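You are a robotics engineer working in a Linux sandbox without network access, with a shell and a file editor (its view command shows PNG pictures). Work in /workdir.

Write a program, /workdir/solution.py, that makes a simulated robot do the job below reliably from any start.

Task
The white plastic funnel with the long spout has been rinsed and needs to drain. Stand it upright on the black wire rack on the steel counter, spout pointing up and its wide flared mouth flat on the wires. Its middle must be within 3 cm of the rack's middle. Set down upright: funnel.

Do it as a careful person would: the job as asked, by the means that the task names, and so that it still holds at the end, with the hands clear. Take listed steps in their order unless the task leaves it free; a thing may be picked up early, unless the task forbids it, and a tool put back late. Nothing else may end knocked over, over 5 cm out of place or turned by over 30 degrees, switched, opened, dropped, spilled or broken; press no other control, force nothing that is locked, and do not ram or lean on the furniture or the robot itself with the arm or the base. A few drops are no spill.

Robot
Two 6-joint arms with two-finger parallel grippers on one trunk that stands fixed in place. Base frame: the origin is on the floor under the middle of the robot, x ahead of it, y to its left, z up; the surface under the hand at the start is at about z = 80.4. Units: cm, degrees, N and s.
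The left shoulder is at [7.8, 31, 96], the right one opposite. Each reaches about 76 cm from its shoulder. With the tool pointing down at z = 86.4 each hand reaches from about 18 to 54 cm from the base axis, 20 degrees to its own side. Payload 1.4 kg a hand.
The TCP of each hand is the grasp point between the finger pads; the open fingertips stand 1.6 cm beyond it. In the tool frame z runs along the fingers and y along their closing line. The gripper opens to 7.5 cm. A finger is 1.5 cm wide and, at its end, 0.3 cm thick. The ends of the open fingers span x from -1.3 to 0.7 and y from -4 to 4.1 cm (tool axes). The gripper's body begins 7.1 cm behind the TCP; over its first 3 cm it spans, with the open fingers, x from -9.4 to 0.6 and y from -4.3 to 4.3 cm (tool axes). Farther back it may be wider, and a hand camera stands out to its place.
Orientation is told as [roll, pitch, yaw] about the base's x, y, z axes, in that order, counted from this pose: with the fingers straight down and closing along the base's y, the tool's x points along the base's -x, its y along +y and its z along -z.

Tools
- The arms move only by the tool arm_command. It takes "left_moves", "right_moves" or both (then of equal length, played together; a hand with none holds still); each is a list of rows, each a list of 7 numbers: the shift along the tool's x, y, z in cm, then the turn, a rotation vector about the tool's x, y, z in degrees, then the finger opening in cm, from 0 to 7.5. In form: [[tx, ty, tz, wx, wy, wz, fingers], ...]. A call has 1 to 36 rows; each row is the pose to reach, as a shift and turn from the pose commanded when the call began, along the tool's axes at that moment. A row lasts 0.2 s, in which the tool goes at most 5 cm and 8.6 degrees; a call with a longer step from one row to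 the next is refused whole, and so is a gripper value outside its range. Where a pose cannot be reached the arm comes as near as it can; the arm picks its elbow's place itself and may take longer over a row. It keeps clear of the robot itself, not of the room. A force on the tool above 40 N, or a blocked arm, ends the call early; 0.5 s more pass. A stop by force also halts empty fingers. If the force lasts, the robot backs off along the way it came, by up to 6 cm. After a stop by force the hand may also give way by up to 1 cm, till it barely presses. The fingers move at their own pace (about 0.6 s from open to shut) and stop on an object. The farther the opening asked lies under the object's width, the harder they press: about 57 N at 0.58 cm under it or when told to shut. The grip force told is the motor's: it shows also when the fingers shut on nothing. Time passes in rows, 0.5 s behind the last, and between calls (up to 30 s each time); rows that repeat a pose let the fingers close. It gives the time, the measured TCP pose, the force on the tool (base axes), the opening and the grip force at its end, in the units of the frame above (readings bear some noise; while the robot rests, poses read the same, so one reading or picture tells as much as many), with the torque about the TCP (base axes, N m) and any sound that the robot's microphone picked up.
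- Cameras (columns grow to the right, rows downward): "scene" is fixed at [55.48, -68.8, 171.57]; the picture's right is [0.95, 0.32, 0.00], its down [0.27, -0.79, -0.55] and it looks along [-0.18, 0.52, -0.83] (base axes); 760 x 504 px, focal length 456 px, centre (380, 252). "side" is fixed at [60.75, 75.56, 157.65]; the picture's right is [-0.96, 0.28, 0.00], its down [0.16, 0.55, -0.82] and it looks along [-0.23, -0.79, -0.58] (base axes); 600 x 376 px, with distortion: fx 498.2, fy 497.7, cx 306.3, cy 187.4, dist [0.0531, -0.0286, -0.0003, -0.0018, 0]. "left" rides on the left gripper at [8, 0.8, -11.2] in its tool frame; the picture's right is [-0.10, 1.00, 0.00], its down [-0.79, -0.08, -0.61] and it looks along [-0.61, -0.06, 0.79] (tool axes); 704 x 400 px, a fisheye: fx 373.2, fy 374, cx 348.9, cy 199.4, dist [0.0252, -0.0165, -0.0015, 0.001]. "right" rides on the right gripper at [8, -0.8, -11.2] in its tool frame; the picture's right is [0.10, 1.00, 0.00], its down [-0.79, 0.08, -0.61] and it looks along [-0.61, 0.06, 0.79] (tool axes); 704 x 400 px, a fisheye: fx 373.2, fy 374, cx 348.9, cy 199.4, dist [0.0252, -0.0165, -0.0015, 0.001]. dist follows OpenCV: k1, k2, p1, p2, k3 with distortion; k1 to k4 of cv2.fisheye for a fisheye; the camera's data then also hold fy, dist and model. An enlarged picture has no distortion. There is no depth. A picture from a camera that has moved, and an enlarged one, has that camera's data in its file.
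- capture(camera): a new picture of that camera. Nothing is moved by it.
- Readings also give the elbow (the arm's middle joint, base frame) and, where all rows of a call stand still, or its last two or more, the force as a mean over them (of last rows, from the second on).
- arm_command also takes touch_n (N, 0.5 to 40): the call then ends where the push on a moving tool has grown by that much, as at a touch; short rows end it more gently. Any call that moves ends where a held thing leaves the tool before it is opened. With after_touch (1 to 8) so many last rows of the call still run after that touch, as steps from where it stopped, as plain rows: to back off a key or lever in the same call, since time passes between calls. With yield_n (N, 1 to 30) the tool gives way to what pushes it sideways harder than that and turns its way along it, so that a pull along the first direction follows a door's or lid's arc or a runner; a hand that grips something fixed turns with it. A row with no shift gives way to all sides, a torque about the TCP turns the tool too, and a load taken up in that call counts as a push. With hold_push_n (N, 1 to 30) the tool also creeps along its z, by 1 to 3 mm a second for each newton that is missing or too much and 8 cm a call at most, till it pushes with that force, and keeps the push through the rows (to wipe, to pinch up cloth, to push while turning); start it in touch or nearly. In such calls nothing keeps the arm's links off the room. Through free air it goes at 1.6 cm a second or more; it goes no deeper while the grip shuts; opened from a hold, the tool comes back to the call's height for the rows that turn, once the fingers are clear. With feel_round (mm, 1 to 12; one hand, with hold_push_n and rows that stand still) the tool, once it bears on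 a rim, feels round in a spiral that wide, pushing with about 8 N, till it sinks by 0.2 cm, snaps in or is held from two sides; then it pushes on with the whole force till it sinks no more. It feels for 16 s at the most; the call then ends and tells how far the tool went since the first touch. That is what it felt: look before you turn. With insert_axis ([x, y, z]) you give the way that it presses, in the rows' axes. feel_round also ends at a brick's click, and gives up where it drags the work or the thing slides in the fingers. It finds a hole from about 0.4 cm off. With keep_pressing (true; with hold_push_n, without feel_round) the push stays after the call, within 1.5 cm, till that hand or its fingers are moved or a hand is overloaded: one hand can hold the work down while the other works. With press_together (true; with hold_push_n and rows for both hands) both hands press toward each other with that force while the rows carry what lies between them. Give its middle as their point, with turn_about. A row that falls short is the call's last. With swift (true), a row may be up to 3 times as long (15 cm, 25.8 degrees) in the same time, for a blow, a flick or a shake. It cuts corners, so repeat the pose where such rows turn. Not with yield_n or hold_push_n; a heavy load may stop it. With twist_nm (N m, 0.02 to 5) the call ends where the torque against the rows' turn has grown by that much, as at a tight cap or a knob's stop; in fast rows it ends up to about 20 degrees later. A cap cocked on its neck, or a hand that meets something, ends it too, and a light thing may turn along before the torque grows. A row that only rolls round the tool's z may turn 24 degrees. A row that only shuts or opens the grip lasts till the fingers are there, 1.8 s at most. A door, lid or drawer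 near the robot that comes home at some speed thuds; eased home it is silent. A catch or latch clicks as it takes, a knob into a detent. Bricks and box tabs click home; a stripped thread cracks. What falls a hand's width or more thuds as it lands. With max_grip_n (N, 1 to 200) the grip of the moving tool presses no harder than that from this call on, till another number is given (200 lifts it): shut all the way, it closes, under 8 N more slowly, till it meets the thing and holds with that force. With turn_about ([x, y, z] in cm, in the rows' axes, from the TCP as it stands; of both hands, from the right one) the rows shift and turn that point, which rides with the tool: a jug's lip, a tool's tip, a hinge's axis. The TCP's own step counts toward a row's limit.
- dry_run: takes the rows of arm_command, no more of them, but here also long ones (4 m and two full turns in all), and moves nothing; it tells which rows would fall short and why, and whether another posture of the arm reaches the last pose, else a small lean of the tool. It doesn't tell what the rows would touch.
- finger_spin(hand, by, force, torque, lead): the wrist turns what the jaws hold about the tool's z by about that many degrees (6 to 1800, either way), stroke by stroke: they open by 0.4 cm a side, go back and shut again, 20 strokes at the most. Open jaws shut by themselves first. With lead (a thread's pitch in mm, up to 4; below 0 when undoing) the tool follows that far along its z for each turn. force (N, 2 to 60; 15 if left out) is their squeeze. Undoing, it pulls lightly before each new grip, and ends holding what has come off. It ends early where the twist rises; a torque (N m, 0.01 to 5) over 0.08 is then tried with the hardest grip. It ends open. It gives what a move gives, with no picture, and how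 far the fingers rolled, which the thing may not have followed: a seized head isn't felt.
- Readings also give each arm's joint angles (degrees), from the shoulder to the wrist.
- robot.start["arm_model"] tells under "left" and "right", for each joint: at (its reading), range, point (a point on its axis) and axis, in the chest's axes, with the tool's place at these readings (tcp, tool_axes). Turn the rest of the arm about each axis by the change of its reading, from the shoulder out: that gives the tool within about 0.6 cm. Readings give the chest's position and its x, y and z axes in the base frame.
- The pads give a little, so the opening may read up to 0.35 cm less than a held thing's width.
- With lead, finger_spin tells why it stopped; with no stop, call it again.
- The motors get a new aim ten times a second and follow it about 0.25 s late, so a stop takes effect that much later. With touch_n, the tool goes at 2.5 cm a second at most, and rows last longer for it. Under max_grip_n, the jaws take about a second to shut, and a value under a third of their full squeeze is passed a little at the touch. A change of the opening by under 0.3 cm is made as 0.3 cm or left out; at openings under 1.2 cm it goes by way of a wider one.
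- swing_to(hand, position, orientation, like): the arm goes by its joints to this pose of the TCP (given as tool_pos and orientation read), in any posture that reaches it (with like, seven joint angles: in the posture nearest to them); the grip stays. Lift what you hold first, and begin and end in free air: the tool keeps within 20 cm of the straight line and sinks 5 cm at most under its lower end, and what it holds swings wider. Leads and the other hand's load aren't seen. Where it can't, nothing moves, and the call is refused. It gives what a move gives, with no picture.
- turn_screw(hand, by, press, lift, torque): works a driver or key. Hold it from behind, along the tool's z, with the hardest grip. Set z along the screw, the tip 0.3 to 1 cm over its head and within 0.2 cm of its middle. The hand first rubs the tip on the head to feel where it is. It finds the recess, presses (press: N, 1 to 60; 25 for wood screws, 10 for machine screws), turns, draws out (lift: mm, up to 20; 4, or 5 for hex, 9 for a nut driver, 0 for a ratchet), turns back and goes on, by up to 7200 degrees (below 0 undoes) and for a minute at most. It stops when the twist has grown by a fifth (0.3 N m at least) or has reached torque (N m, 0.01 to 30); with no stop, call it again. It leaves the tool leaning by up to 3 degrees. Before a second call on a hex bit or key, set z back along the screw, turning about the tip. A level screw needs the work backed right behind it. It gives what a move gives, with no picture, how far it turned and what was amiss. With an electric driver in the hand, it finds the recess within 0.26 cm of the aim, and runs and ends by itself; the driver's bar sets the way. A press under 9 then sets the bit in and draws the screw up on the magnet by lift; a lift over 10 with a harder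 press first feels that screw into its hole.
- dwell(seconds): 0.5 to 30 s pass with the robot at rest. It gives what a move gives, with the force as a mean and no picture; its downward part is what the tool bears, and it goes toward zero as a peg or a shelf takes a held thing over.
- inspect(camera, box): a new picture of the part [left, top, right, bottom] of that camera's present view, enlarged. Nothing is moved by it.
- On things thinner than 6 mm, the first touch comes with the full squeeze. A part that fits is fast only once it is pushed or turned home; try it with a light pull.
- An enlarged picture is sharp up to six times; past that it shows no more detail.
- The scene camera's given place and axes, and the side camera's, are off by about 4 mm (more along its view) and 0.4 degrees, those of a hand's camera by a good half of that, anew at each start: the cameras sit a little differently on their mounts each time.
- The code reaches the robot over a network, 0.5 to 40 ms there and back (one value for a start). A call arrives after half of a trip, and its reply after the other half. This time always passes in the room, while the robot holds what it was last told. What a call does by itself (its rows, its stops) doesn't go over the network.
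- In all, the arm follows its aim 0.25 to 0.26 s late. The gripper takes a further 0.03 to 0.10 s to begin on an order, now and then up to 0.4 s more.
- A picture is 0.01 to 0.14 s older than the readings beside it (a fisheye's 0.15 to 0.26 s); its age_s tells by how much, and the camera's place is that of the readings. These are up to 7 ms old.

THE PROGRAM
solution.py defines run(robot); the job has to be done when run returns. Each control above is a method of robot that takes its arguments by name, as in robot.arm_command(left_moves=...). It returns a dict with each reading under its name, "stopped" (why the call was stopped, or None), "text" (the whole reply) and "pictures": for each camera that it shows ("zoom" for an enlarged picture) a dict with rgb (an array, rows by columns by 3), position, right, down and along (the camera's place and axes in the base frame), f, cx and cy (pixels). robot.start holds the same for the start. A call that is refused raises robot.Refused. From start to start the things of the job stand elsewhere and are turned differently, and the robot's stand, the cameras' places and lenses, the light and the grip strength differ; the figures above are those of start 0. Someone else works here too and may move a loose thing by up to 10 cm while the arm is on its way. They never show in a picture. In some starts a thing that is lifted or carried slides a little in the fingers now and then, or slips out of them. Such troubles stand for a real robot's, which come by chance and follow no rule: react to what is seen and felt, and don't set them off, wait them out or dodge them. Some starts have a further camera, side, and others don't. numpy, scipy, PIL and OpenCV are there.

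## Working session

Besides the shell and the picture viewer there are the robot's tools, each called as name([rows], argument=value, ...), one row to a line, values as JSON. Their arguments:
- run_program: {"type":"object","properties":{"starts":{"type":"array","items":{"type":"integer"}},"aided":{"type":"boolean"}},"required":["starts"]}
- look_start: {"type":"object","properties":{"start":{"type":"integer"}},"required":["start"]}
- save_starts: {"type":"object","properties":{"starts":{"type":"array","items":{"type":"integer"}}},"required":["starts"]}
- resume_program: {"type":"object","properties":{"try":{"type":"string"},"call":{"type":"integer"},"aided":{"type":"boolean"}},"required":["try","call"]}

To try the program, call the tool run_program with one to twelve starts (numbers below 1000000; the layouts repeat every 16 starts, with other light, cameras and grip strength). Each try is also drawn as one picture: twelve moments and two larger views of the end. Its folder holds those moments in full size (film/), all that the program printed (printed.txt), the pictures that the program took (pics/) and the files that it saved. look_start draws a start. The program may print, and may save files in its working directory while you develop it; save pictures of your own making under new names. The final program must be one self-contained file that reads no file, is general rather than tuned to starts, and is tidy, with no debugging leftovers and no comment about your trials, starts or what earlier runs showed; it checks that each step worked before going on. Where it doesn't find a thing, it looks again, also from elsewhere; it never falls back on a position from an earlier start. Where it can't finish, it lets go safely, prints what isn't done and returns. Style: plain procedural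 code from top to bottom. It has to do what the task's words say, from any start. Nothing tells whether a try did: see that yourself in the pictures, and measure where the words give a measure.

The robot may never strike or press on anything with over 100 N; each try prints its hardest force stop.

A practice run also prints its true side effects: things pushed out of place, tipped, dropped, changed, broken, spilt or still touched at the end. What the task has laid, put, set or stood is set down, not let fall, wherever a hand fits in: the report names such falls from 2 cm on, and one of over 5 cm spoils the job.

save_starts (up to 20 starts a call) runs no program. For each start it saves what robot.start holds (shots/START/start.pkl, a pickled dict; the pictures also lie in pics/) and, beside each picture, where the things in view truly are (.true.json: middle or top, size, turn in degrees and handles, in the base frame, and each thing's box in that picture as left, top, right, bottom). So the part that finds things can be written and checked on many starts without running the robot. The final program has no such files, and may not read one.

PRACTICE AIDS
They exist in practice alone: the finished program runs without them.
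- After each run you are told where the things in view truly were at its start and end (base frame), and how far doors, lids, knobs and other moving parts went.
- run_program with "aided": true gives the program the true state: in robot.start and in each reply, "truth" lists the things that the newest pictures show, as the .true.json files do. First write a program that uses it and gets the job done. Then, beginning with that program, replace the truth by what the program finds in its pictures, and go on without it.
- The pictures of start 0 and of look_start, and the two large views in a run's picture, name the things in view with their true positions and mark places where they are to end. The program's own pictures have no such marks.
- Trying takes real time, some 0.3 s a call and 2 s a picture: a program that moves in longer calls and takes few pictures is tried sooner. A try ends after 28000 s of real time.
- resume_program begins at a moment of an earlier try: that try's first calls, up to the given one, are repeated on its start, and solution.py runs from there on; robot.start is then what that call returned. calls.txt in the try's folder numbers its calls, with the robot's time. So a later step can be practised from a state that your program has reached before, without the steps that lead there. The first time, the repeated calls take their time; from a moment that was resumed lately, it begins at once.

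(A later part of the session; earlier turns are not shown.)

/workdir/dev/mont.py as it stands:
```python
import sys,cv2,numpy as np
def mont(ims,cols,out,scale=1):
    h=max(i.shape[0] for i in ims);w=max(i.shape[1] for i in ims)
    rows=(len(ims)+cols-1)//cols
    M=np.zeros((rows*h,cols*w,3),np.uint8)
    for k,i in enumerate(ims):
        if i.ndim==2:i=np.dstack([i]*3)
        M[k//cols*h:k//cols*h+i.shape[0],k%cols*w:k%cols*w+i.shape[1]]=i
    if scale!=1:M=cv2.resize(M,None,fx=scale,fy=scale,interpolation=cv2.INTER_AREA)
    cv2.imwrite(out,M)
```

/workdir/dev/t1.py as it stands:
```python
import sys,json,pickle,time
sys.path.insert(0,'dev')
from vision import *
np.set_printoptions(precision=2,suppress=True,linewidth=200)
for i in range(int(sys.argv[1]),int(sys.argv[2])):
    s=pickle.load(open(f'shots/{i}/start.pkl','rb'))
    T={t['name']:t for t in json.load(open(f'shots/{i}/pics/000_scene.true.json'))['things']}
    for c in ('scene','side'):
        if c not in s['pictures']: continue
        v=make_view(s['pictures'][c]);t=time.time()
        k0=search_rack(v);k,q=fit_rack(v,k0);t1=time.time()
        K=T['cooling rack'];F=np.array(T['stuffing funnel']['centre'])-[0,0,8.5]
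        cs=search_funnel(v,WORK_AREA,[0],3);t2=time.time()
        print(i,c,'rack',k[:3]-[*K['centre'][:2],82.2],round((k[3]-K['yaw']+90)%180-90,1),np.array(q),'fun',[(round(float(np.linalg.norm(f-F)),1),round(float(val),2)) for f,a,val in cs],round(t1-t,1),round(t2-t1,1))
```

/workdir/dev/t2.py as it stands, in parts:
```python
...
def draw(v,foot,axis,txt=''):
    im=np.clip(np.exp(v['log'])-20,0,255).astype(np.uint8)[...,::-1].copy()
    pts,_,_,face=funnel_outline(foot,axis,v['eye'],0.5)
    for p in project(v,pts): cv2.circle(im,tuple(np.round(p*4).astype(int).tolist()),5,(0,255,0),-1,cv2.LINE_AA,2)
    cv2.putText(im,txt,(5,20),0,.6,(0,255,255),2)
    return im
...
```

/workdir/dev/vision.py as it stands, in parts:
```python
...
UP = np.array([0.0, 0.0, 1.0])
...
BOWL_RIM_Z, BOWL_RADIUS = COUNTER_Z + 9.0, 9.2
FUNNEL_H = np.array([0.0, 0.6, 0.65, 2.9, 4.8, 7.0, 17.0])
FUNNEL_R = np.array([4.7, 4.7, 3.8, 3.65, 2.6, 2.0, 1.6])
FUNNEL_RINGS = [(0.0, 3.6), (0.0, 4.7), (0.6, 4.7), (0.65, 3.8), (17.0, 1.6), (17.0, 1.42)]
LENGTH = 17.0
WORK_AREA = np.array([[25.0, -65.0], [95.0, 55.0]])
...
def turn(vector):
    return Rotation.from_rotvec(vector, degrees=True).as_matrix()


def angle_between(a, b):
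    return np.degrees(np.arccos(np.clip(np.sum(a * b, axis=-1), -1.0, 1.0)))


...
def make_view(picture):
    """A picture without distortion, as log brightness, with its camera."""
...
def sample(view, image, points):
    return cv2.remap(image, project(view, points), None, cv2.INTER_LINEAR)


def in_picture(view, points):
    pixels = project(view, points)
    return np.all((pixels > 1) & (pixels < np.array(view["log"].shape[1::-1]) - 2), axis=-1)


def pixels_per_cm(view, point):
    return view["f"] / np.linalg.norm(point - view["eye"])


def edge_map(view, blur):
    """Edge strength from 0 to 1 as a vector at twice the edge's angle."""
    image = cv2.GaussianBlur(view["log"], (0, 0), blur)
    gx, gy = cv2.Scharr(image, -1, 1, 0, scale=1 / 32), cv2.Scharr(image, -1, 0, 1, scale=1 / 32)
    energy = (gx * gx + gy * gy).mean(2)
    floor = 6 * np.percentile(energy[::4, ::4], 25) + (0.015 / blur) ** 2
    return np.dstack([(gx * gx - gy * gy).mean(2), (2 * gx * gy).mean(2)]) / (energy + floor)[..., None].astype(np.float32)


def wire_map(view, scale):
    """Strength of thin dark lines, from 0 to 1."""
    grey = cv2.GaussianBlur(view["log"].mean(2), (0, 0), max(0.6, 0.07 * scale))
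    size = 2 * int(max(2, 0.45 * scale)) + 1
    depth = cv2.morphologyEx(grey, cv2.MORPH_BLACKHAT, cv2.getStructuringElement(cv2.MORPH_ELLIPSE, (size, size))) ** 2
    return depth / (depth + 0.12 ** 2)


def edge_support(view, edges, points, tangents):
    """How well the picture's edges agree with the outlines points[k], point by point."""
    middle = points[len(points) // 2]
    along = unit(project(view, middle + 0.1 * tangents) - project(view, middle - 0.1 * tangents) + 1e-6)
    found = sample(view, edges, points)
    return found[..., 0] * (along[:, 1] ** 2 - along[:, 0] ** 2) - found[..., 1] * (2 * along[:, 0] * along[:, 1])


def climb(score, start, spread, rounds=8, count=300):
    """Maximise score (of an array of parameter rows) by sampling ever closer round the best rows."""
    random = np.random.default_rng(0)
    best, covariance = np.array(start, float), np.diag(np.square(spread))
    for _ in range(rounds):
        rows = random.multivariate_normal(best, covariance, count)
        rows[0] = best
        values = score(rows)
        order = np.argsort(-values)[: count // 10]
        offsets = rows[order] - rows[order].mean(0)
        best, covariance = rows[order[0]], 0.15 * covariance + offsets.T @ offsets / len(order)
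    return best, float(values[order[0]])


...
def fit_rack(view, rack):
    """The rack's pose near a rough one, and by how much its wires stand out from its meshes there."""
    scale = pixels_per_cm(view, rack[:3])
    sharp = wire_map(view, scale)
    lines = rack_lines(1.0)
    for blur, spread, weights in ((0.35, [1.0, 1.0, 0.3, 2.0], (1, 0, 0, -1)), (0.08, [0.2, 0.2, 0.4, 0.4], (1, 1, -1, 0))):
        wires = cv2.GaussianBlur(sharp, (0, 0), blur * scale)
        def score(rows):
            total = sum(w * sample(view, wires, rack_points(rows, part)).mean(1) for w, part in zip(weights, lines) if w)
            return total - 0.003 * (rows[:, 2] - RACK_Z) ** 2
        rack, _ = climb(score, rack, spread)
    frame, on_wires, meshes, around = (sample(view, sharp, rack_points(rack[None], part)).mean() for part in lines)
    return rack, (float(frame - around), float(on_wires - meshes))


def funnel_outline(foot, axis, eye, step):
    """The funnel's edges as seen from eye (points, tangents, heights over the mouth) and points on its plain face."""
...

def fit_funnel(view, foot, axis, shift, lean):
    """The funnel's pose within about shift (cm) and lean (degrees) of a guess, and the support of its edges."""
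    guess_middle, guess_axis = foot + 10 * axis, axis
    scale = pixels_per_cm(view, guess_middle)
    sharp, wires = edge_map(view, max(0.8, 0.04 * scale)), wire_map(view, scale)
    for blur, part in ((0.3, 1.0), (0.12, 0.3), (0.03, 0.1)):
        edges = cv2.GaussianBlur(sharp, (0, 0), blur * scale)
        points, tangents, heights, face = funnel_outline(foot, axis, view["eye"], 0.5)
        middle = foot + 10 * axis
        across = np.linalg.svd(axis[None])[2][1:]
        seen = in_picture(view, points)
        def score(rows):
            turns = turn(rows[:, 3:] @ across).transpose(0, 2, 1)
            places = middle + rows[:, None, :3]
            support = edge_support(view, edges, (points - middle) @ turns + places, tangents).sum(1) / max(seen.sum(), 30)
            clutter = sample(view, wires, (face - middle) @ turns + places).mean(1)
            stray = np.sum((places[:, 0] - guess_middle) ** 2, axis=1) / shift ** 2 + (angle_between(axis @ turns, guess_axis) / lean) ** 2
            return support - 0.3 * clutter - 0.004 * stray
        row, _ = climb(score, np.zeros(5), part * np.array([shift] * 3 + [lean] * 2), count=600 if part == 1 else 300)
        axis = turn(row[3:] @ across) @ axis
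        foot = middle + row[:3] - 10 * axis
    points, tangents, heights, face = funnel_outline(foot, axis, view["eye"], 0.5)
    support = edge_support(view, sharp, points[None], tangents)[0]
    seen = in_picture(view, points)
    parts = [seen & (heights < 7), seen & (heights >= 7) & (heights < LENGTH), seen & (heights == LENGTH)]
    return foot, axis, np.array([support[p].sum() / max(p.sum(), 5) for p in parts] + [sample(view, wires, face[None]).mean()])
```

View /workdir/dev/z.png

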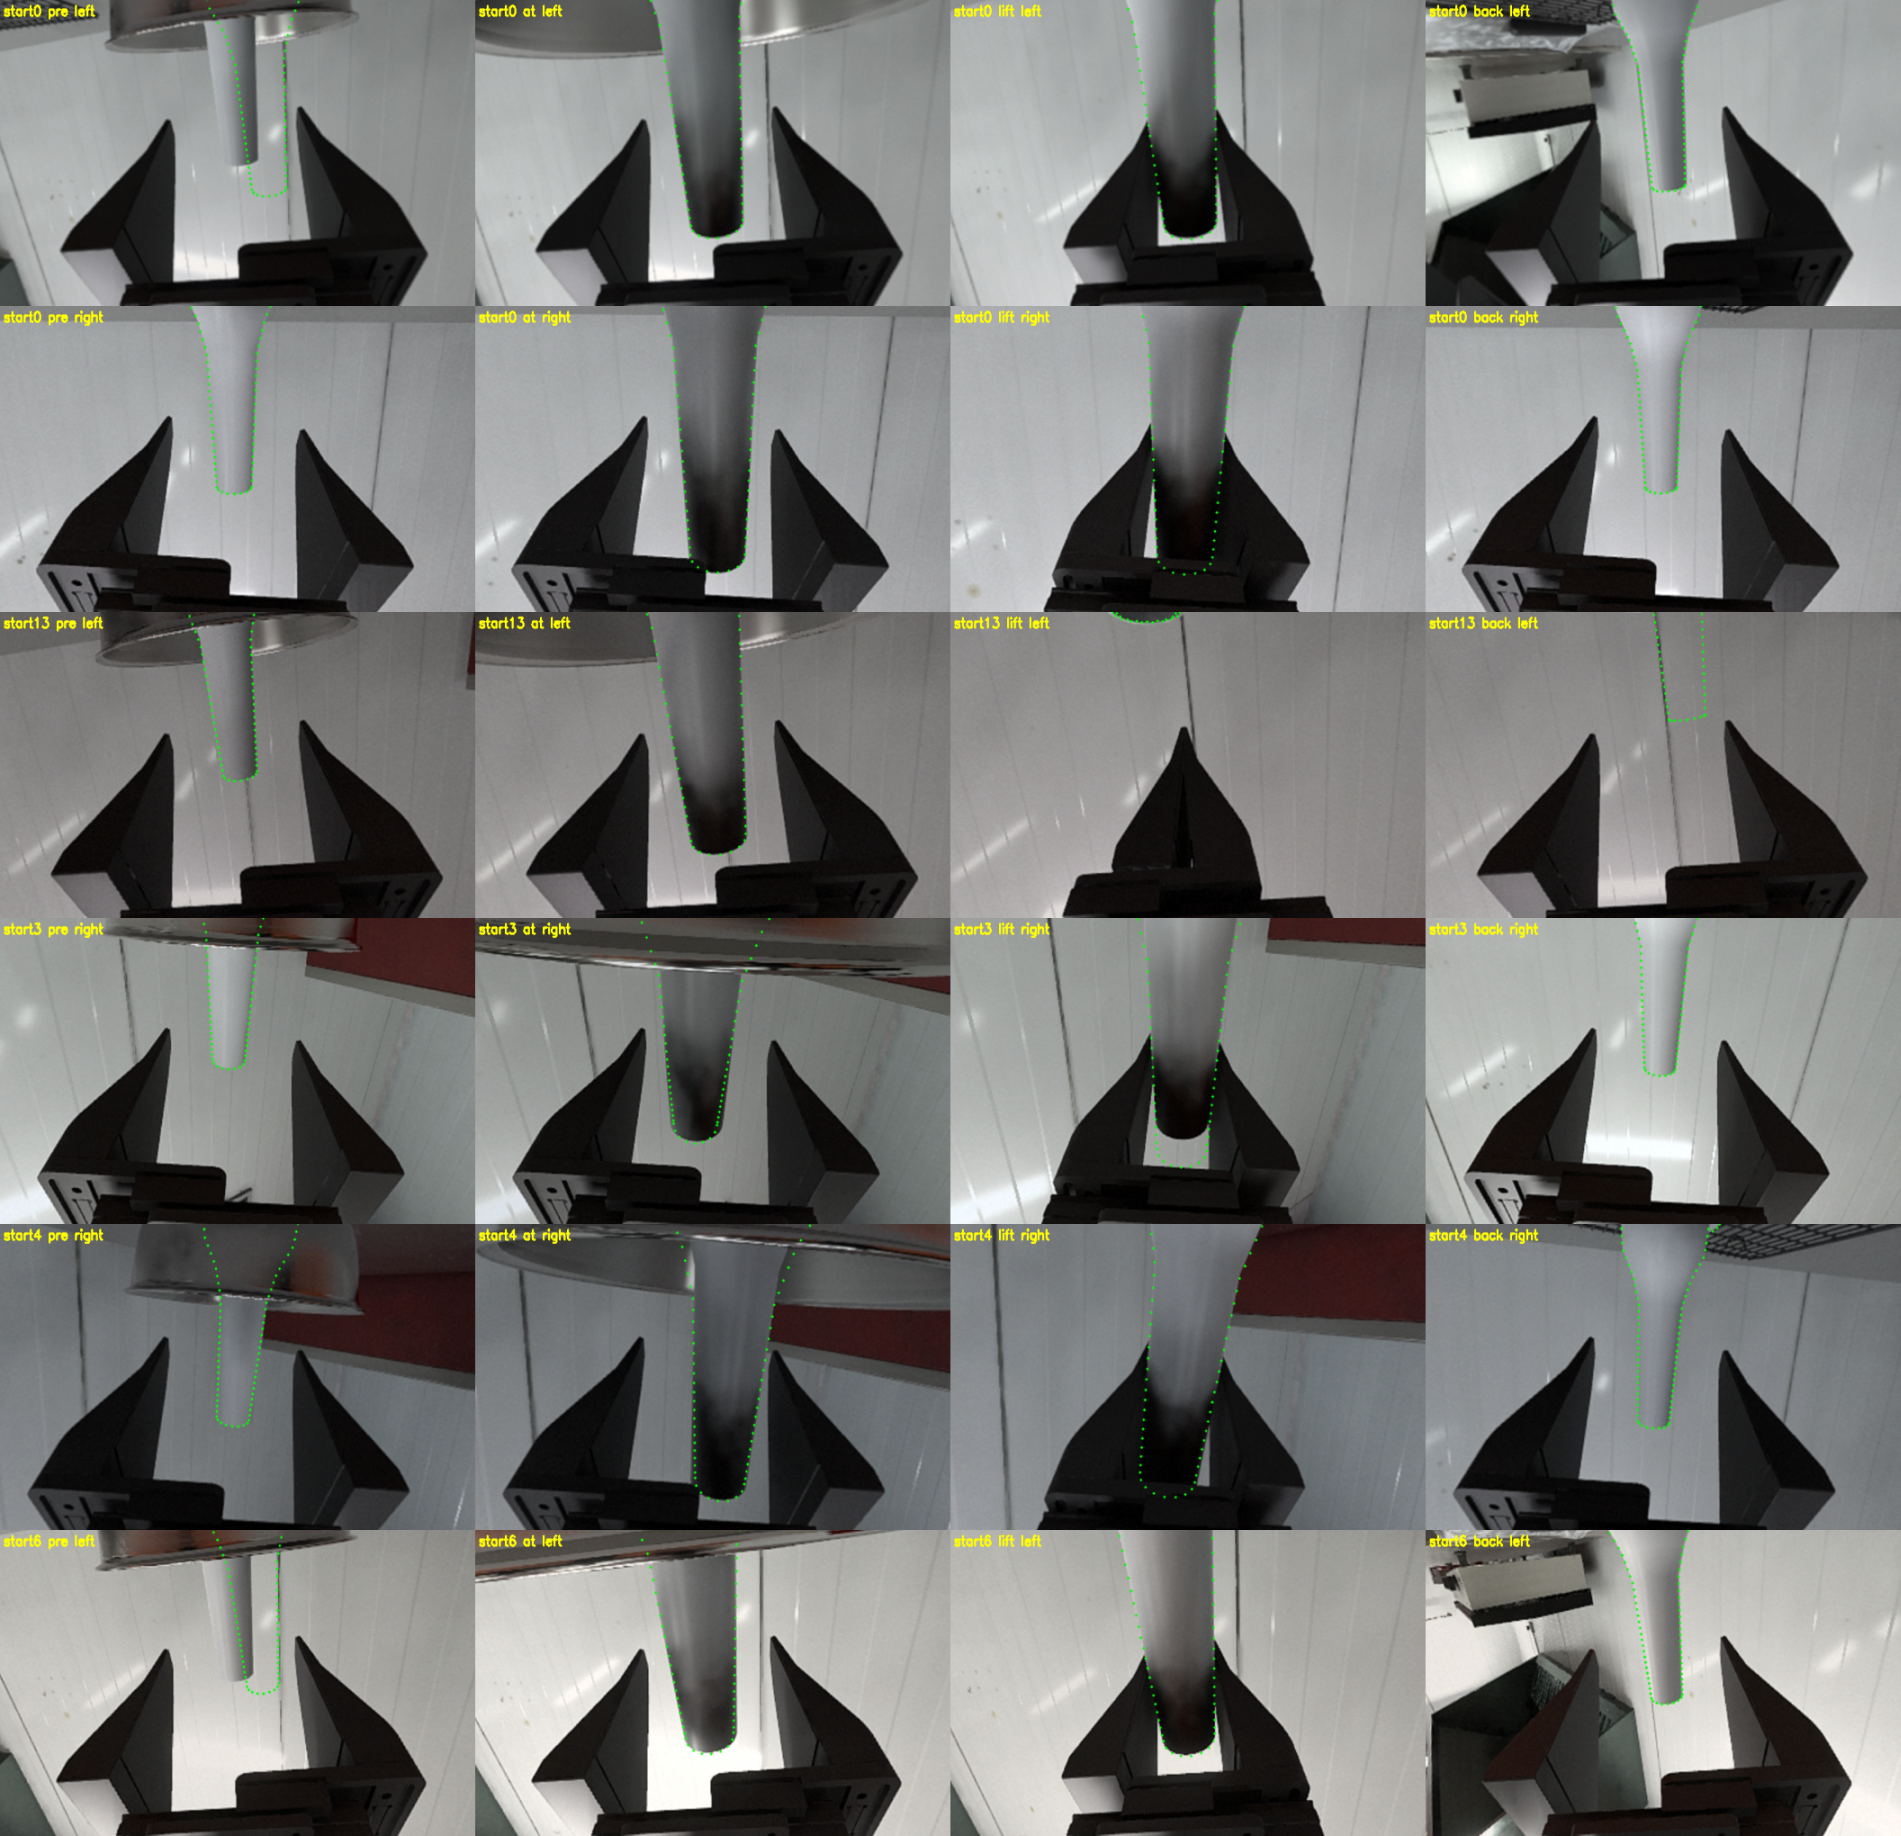

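```bash
cd /workdir; python3 - <<'E'
s=open('dev/vision.py').read()
s=s.replace("FUNNEL_H = np.array([0.0, 0.6, 0.65, 2.9, 4.8, 7.0, 17.0])","LENGTH = 16.85\nFUNNEL_H = np.array([0.0, 0.55, 0.6, 2.65, 4.95, 6.95, LENGTH])")
s=s.replace("FUNNEL_R = np.array([4.7, 4.7, 3.8, 3.65, 2.6, 2.0, 1.6])","FUNNEL_R = np.array([4.62, 4.62, 3.75, 3.68, 2.56, 1.98, 1.57])")
s=s.replace("[(0.0, 3.6), (0.0, 4.7), (0.6, 4.7), (0.65, 3.8), (17.0, 1.6), (17.0, 1.42)]\nLENGTH = 17.0","[(0.0, 3.6), (0.0, 4.62), (0.55, 4.62), (0.6, 3.75), (LENGTH, 1.57), (LENGTH, 1.44)]")
a=s.index("def edge_map");b=s.index("def wire_map")
s=s[:a]+'''def edge_map(view, blur, seam=0):
    """Edge strength from 0 to 1 as a vector at twice the edge's angle; dark lines under seam pixels wide are left out."""
    image = cv2.GaussianBlur(view["log"], (0, 0), blur)
    if seam:
        image = cv2.morphologyEx(image, cv2.MORPH_CLOSE, cv2.getStructuringElement(cv2.MORPH_ELLIPSE, (seam, seam)))
    gx, gy = cv2.Scharr(image, -1, 1, 0, scale=1 / 32), cv2.Scharr(image, -1, 0, 1, scale=1 / 32)
    energy = (gx * gx + gy * gy).mean(2)
    floor = 6 * np.percentile(energy[::4, ::4], 25) + ((0.008 if seam else 0.015) / blur) ** 2
    return np.dstack([(gx * gx - gy * gy).mean(2), (2 * gx * gy).mean(2)]) / (energy + floor)[..., None].astype(np.float32)


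'''+s[b:]
a=s.index("def fit_funnel")
s=s[:a]+'''def fit_funnel(view, guesses, shift, lean, shares, seam=0):
    """The best pose within about shift (cm) and lean (degrees) of any guess, as (foot, axis, support).

    support tells how well the edges of the bell, the spout and its tip are seen; shares weighs these three.
    """
    scale = pixels_per_cm(view, guesses[0][0] + 10 * guesses[0][1])
    sharp, wires = edge_map(view, max(0.8, min(0.07 * scale, 1.5)), seam), wire_map(view, scale)
    stages = [(cv2.GaussianBlur(sharp, (0, 0), blur * scale), part) for blur, part in ((0.25, 1.0), (0.1, 0.3), (0.02, 0.1))]
    random = np.random.default_rng(0)
    fits = []
    for guess_foot, guess_axis in guesses:
        foot, axis = guess_foot, guess_axis
        for edges, part in stages:
            points, tangents, heights, face = funnel_outline(foot, axis, view["eye"], 0.5)
            parts = np.array([heights < 7, (heights >= 7) & (heights < LENGTH), heights == LENGTH]) & in_picture(view, points)
            parts = parts / np.maximum(parts.sum(1, keepdims=True), [[25], [15], [5]])
            middle = foot + 12 * axis
            across = np.linalg.svd(axis[None])[2][1:]

            def score(rows):
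                turns = turn(rows[:, 3:] @ across).transpose(0, 2, 1)
                places = middle + rows[:, None, :3]
                support = edge_support(view, edges, (points - middle) @ turns + places, tangents) @ (shares @ parts)
                clutter = sample(view, wires, (face - middle) @ turns + places).mean(1)
                stray = np.sum((places[:, 0] - guess_foot - 12 * guess_axis) ** 2, axis=1) / shift ** 2
                return support - 0.3 * clutter - 0.005 * (stray + (angle_between(axis @ turns, guess_axis) / lean) ** 2)

            row, value = climb(score, np.zeros(5), part * np.array([shift] * 3 + [lean] * 2), random)
            support = parts @ edge_support(view, sharp, ((points - middle) @ turn(row[3:] @ across).T + middle + row[:3])[None], tangents)[0]
            axis = turn(row[3:] @ across) @ axis
            foot = middle + row[:3] - 12 * axis
        fits.append((value, foot, axis, support))
    return max(fits, key=lambda fit: fit[0])[1:]
'''
s=s.replace("def climb(score, start, spread, rounds=8, count=300):","def climb(score, start, spread, random, rounds=8, count=400):").replace("    random = np.random.default_rng(0)\n    best, cov","    best, cov")
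s=s.replace("rack, _ = climb(score, rack, spread)","rack, _ = climb(score, rack, spread, np.random.default_rng(0))")
open('dev/vision.py','w').write(s)
E
cat > dev/t4.py <<'E'
import sys,json,pickle,time,glob
sys.path.insert(0,'dev')
from vision import *
from t2 import draw
from mont import mont
np.set_printoptions(precision=2,suppress=True,linewidth=200)
rng=np.random.default_rng(1);ims=[]
for run in sorted(glob.glob('runs/005*')):
    log=pickle.load(open(run+'/log.pkl','rb'));n={}
    for tag,c,p,T,r in log:
        if not (c in('left','right') and tag in ('pre',)): continue
        f=[t for t in T if 'funnel' in t['name']]
        if not f: continue
        F=np.array(f[0]['centre']);v=make_view(p);t=time.time();out=[]
        for k in range(3):
            g=F-[0,0,8.5]+rng.normal(0,.8,3)
            if k==2: g=g+p['right']*rng.choice([-7,7])
            foot,axis,q=fit_funnel(v,[(g,UP)]*8,1.5,5,np.array([0.1,0.55,0.35]),seam=9)
            out.append(f'{foot+12*axis-F-[0,0,3.5]} {angle_between(axis,UP):.0f} {q[1:]}')
            if k==0: ims.append(cv2.resize(draw(v,foot,axis,f'{run[9:]} {tag} {c}'),(528,300))[:,100:430])
        print(run[9:],c,' | '.join(out),round(time.time()-t,1))
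mont(ims[:24],6,'dev/z.png',0.9)
E
python3 dev/t4.py; python3 dev/t1.py 16 32 | cut -c1-120 | awk 'NR%4==1'; python3 -c "
import pickle
for i in (0,16,1,17):
    s=pickle.load(open(f'/workdir/shots/{i}/start.pkl','rb'));print(i,[(c,p['position'].tolist(),p['f']) for c,p in s['pictures'].items() if c in('scene','side')])"
```

```text
start0 left [ 0.7  -0.39 -0.42] 3 [0.85 0.83] | [ 0.71 -0.39 -0.42] 3 [0.85 0.83] | [ 0.7  -0.39 -0.42] 3 [0.84 0.83] 2.0
start0 left [ 1.48 -1.62  0.5 ] 2 [0.85 0.88] | [ 1.81 -2.17  0.72] 2 [0.86 0.9 ] | [ 1.8  -2.16  0.72] 2 [0.85 0.9 ] 1.9
start0 right [-0.69  0.01  0.97] 6 [0.74 0.77] | [-0.61  0.02  0.98] 6 [0.74 0.75] | [-2.28  3.26 -0.08] 6 [0.62 0.23] 2.0
start0 right [-0.51  0.08  0.86] 6 [0.72 0.76] | [-1.21  3.59  0.52] 3 [0.64 0.12] | [-1.07 -1.03  0.49] 3 [0.38 0.17] 1.9
start0 right [-0.51  0.12  0.95] 6 [0.64 0.74] | [-0.54  0.12  0.94] 6 [0.64 0.74] | [-0.46  0.12  0.97] 6 [0.64 0.73] 2.0
start13 left [-0.49 -0.18 -0.54] 3 [0.82 0.75] | [-0.69 -0.18 -0.58] 2 [0.82 0.77] | [-0.49 -0.18 -0.54] 3 [0.82 0.74] 1.8
start13 left [ 0.04 -0.54 -0.01] 2 [0.87 0.91] | [ 0.02 -0.53 -0.01] 2 [0.87 0.91] | [-0.06 -0.52 -0.04] 2 [0.87 0.9 ] 2.0
start13 left [ 4.62 -1.    1.16] 2 [0.49 0.2 ] | [-0.02  3.11 -0.64] 5 [0.6  0.38] | [1.32 3.6  2.38] 6 [0.61 0.25] 2.0
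start3 right [ 0.28 -0.42 -0.38] 6 [0.73 0.69] | [4.68 2.   1.87] 6 [0.86 0.68] | [-7.15  3.78  7.11] 8 [0.56 0.56] 2.1
start4 right [0.86 1.75 3.19] 4 [0.63 0.57] | [0.84 1.73 3.16] 5 [0.62 0.57] | [-7.22  3.31  6.4 ] 8 [0.64 0.4 ] 2.1
start4 right [-0.44  0.25  0.53] 5 [0.96 0.68] | [-0.62  0.2   1.38] 3 [0.99 0.98] | [3.03 0.14 1.27] 11 [0.63 0.7 ] 1.6
start4 right [-0.87 -0.21  1.6 ] 1 [0.72 0.83] | [-0.53 -0.19  1.74] 1 [0.71 0.82] | [-0.53 -0.19  1.74] 2 [0.72 0.82] 1.9
start4 right [-0.74  0.19  1.67] 3 [0.7  0.78] | [-0.72  0.19  1.67] 3 [0.7  0.78] | [ 1.13 -7.1   0.96] 3 [0.31 0.19] 2.0
start6 left [ 6.53 -1.9   2.34] 1 [0.82 0.82] | [ 0.83 -0.58 -0.29] 5 [0.74 0.74] | [ 1.53 -0.8   0.14] 7 [0.74 0.68] 1.9
start6 right [-0.2  -0.09 -0.47] 1 [0.72 0.56] | [-0.21 -0.09 -0.47] 1 [0.73 0.56] | [-0.79 -6.93  5.66] 4 [0.51 0.74] 1.9
start8 left [-0.8  -0.79  2.21] 6 [0.91 0.63] | [-0.78 -0.81  2.21] 6 [0.91 0.63] | [-0.06 -1.19  2.69] 9 [0.8  0.67] 1.8
start8 left [ 0.58 -2.05  2.92] 12 [0.64 0.8 ] | [ 2.01 -3.77  3.74] 5 [0.35 0.9 ] | [-0.33  7.18  4.11] 6 [0.47 0.64] 1.7
16 scene rack [0.5  0.15 0.59] -0.7 [0.71 0.67] fun [(1.4, 0.46), (74.0, 0.34), (53.8, 0.27)] 0.2 0.2
18 scene rack [ 0.51 -0.5   0.34] 0.2 [0.7  0.71] fun [(1.1, 0.46), (46.7, 0.23), (10.7, 0.17)] 0.2 0.2
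20 scene rack [-0.49  0.98  0.18] 0.5 [0.84 0.6 ] fun [(2.2, 0.47), (7.0, 0.3), (48.2, 0.26)] 0.2 0.2
22 scene rack [-0.69 -0.54 -0.03] 0.8 [0.58 0.6 ] fun [(1.4, 0.5), (61.8, 0.27), (61.0, 0.27)] 0.2 0.2
24 scene rack [ 1.04 -0.39 -0.56] 0.3 [0.71 0.7 ] fun [(1.0, 0.49), (55.7, 0.18), (10.6, 0.18)] 0.2 0.2
26 scene rack [-0.11  0.51  0.12] -0.2 [0.77 0.6 ] fun [(1.5, 0.46), (6.5, 0.28), (25.9, 0.23)] 0.2 0.2
28 scene rack [ 0.2   0.27 -0.38] -0.7 [0.56 0.71] fun [(0.5, 0.65), (27.5, 0.31), (36.1, 0.25)] 0.2 0.2
30 scene rack [0.44 0.79 0.35] 0.5 [0.56 0.53] fun [(2.1, 0.46), (6.2, 0.31), (48.5, 0.28)] 0.2 0.2
0 [('scene', [55.48, -68.8, 171.57], 455.5), ('side', [60.75, 75.56, 157.65], 498.2)]
16 [('scene', [2.45, -68.96, 207.83], 692.4), ('side', [77.42, -49.39, 179.39], 327.1)]
1 [('scene', [61.6, 79.72, 150.86], 692.4), ('side', [14.63, -64.62, 161.51], 430.3)]
17 [('scene', [48.82, -65.52, 163.31], 485.9), ('side', [57.98, 97.42, 186.99], 498.2)]
```

```bash
cd /workdir; ls; ls dev; cat dev/motion.py
```

```text
dev
pics
runs
shots
solution.py
start0
exp2.py
exp3.py
head.py
m0.png
m8.png
mont.py
motion.py
ms.png
prof.py
rect.py
t1.py
t2.py
t3.py
t4.py
vision.py
z.png
z2.png
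import pickle
import cv2
import numpy as np
from scipy.spatial.transform import Rotation

UP = np.array([0.0, 0.0, 1.0])
TOOL_DOWN = np.diag([-1.0, 1.0, -1.0])
ARM_FOOT = {"left": np.array([6.0, 30.0, 96.0]), "right": np.array([6.0, -30.0, 96.0])}
SHOULDER_OUT, UPPER_ARM, FOREARM, WRIST_LINK = 2.0, 26.4, 25.2, 7.4
WRIST_IN_TOOL = np.array([-4.4, 0.0, -16.65])
OPEN = 7.5


def unit(v):
    return v / np.linalg.norm(v, axis=-1, keepdims=True)


def turn(vector):
    return Rotation.from_rotvec(vector, degrees=True).as_matrix()


def polar(hand, pos):
    d = pos - ARM_FOOT[hand]
    return np.array([np.hypot(d[0], d[1]), np.degrees(np.arctan2(d[1], d[0])), pos[2]])


def from_polar(hand, radius, bearing, height):
    a = np.radians(bearing)
    return np.array([ARM_FOOT[hand][0] + radius * np.cos(a), ARM_FOOT[hand][1] + radius * np.sin(a), height])


def tool_axes(bearing, dip):
    return turn(bearing * UP) @ turn([0.0, dip - 90.0, 0.0]) @ TOOL_DOWN


def measured(arm, hand):
    reading = arm["reading"]
    axes = Rotation.from_euler("xyz", reading[hand + "_orientation"], degrees=True).as_matrix() @ TOOL_DOWN
    return np.array(reading[hand + "_tool_pos"], float), axes


def move(robot, arm, hand, pos, axes, pace=2.5, ease=True, **options):
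    pos0, axes0 = arm["aim"][hand]
    c0, c1 = polar(hand, pos0), polar(hand, pos)
    local0, local1 = turn(-c0[1] * UP) @ axes0, turn(-c1[1] * UP) @ axes
    twist = Rotation.from_matrix(local0.T @ local1).as_rotvec(degrees=True)
    length = np.linalg.norm((c1 - c0) * [1, np.radians(max(c0[0], c1[0])), 1])
    angle = np.linalg.norm(twist) + abs(c1[1] - c0[1])
    count = int(np.clip(np.ceil(max(length / pace, angle / 5.0)), 2, 36))
    rows = []
    for s in np.arange(1, count + 1) / count:
        if ease:
            s = s * s * (3 - 2 * s)
        c = c0 + s * (c1 - c0)
        step = axes0.T @ turn(c[1] * UP) @ local0 @ turn(s * twist)
        rows.append([*(axes0.T @ (from_polar(hand, *c) - pos0)), *Rotation.from_matrix(step).as_rotvec(degrees=True), arm["opening"][hand]])
    arm["reading"] = robot.arm_command(**{hand + "_moves": np.array(rows).tolist()}, **options)
    stopped = arm["reading"]["stopped"]
    arm["aim"][hand] = measured(arm, hand) if stopped else (pos, axes)
    return stopped


def set_fingers(robot, arm, hand, opening, **options):
    arm["opening"][hand] = opening
    arm["reading"] = robot.arm_command(**{hand + "_moves": [[0, 0, 0, 0, 0, 0, opening]] * 2}, **options)
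    return arm["reading"][hand + "_grip_width"]


def park_pose(hand):
    bearing = 30.0 if hand == "left" else -30.0
    return from_polar(hand, 24.0, bearing, 108.0), tool_axes(bearing, 70.0)


def swing(robot, arm, hand, pos, axes):
    angles = Rotation.from_matrix(axes @ TOOL_DOWN).as_euler("xyz", degrees=True)
    arm["reading"] = robot.swing_to(hand=hand, position=pos.tolist(), orientation=angles.tolist())
    arm["aim"][hand] = (pos, axes)
```

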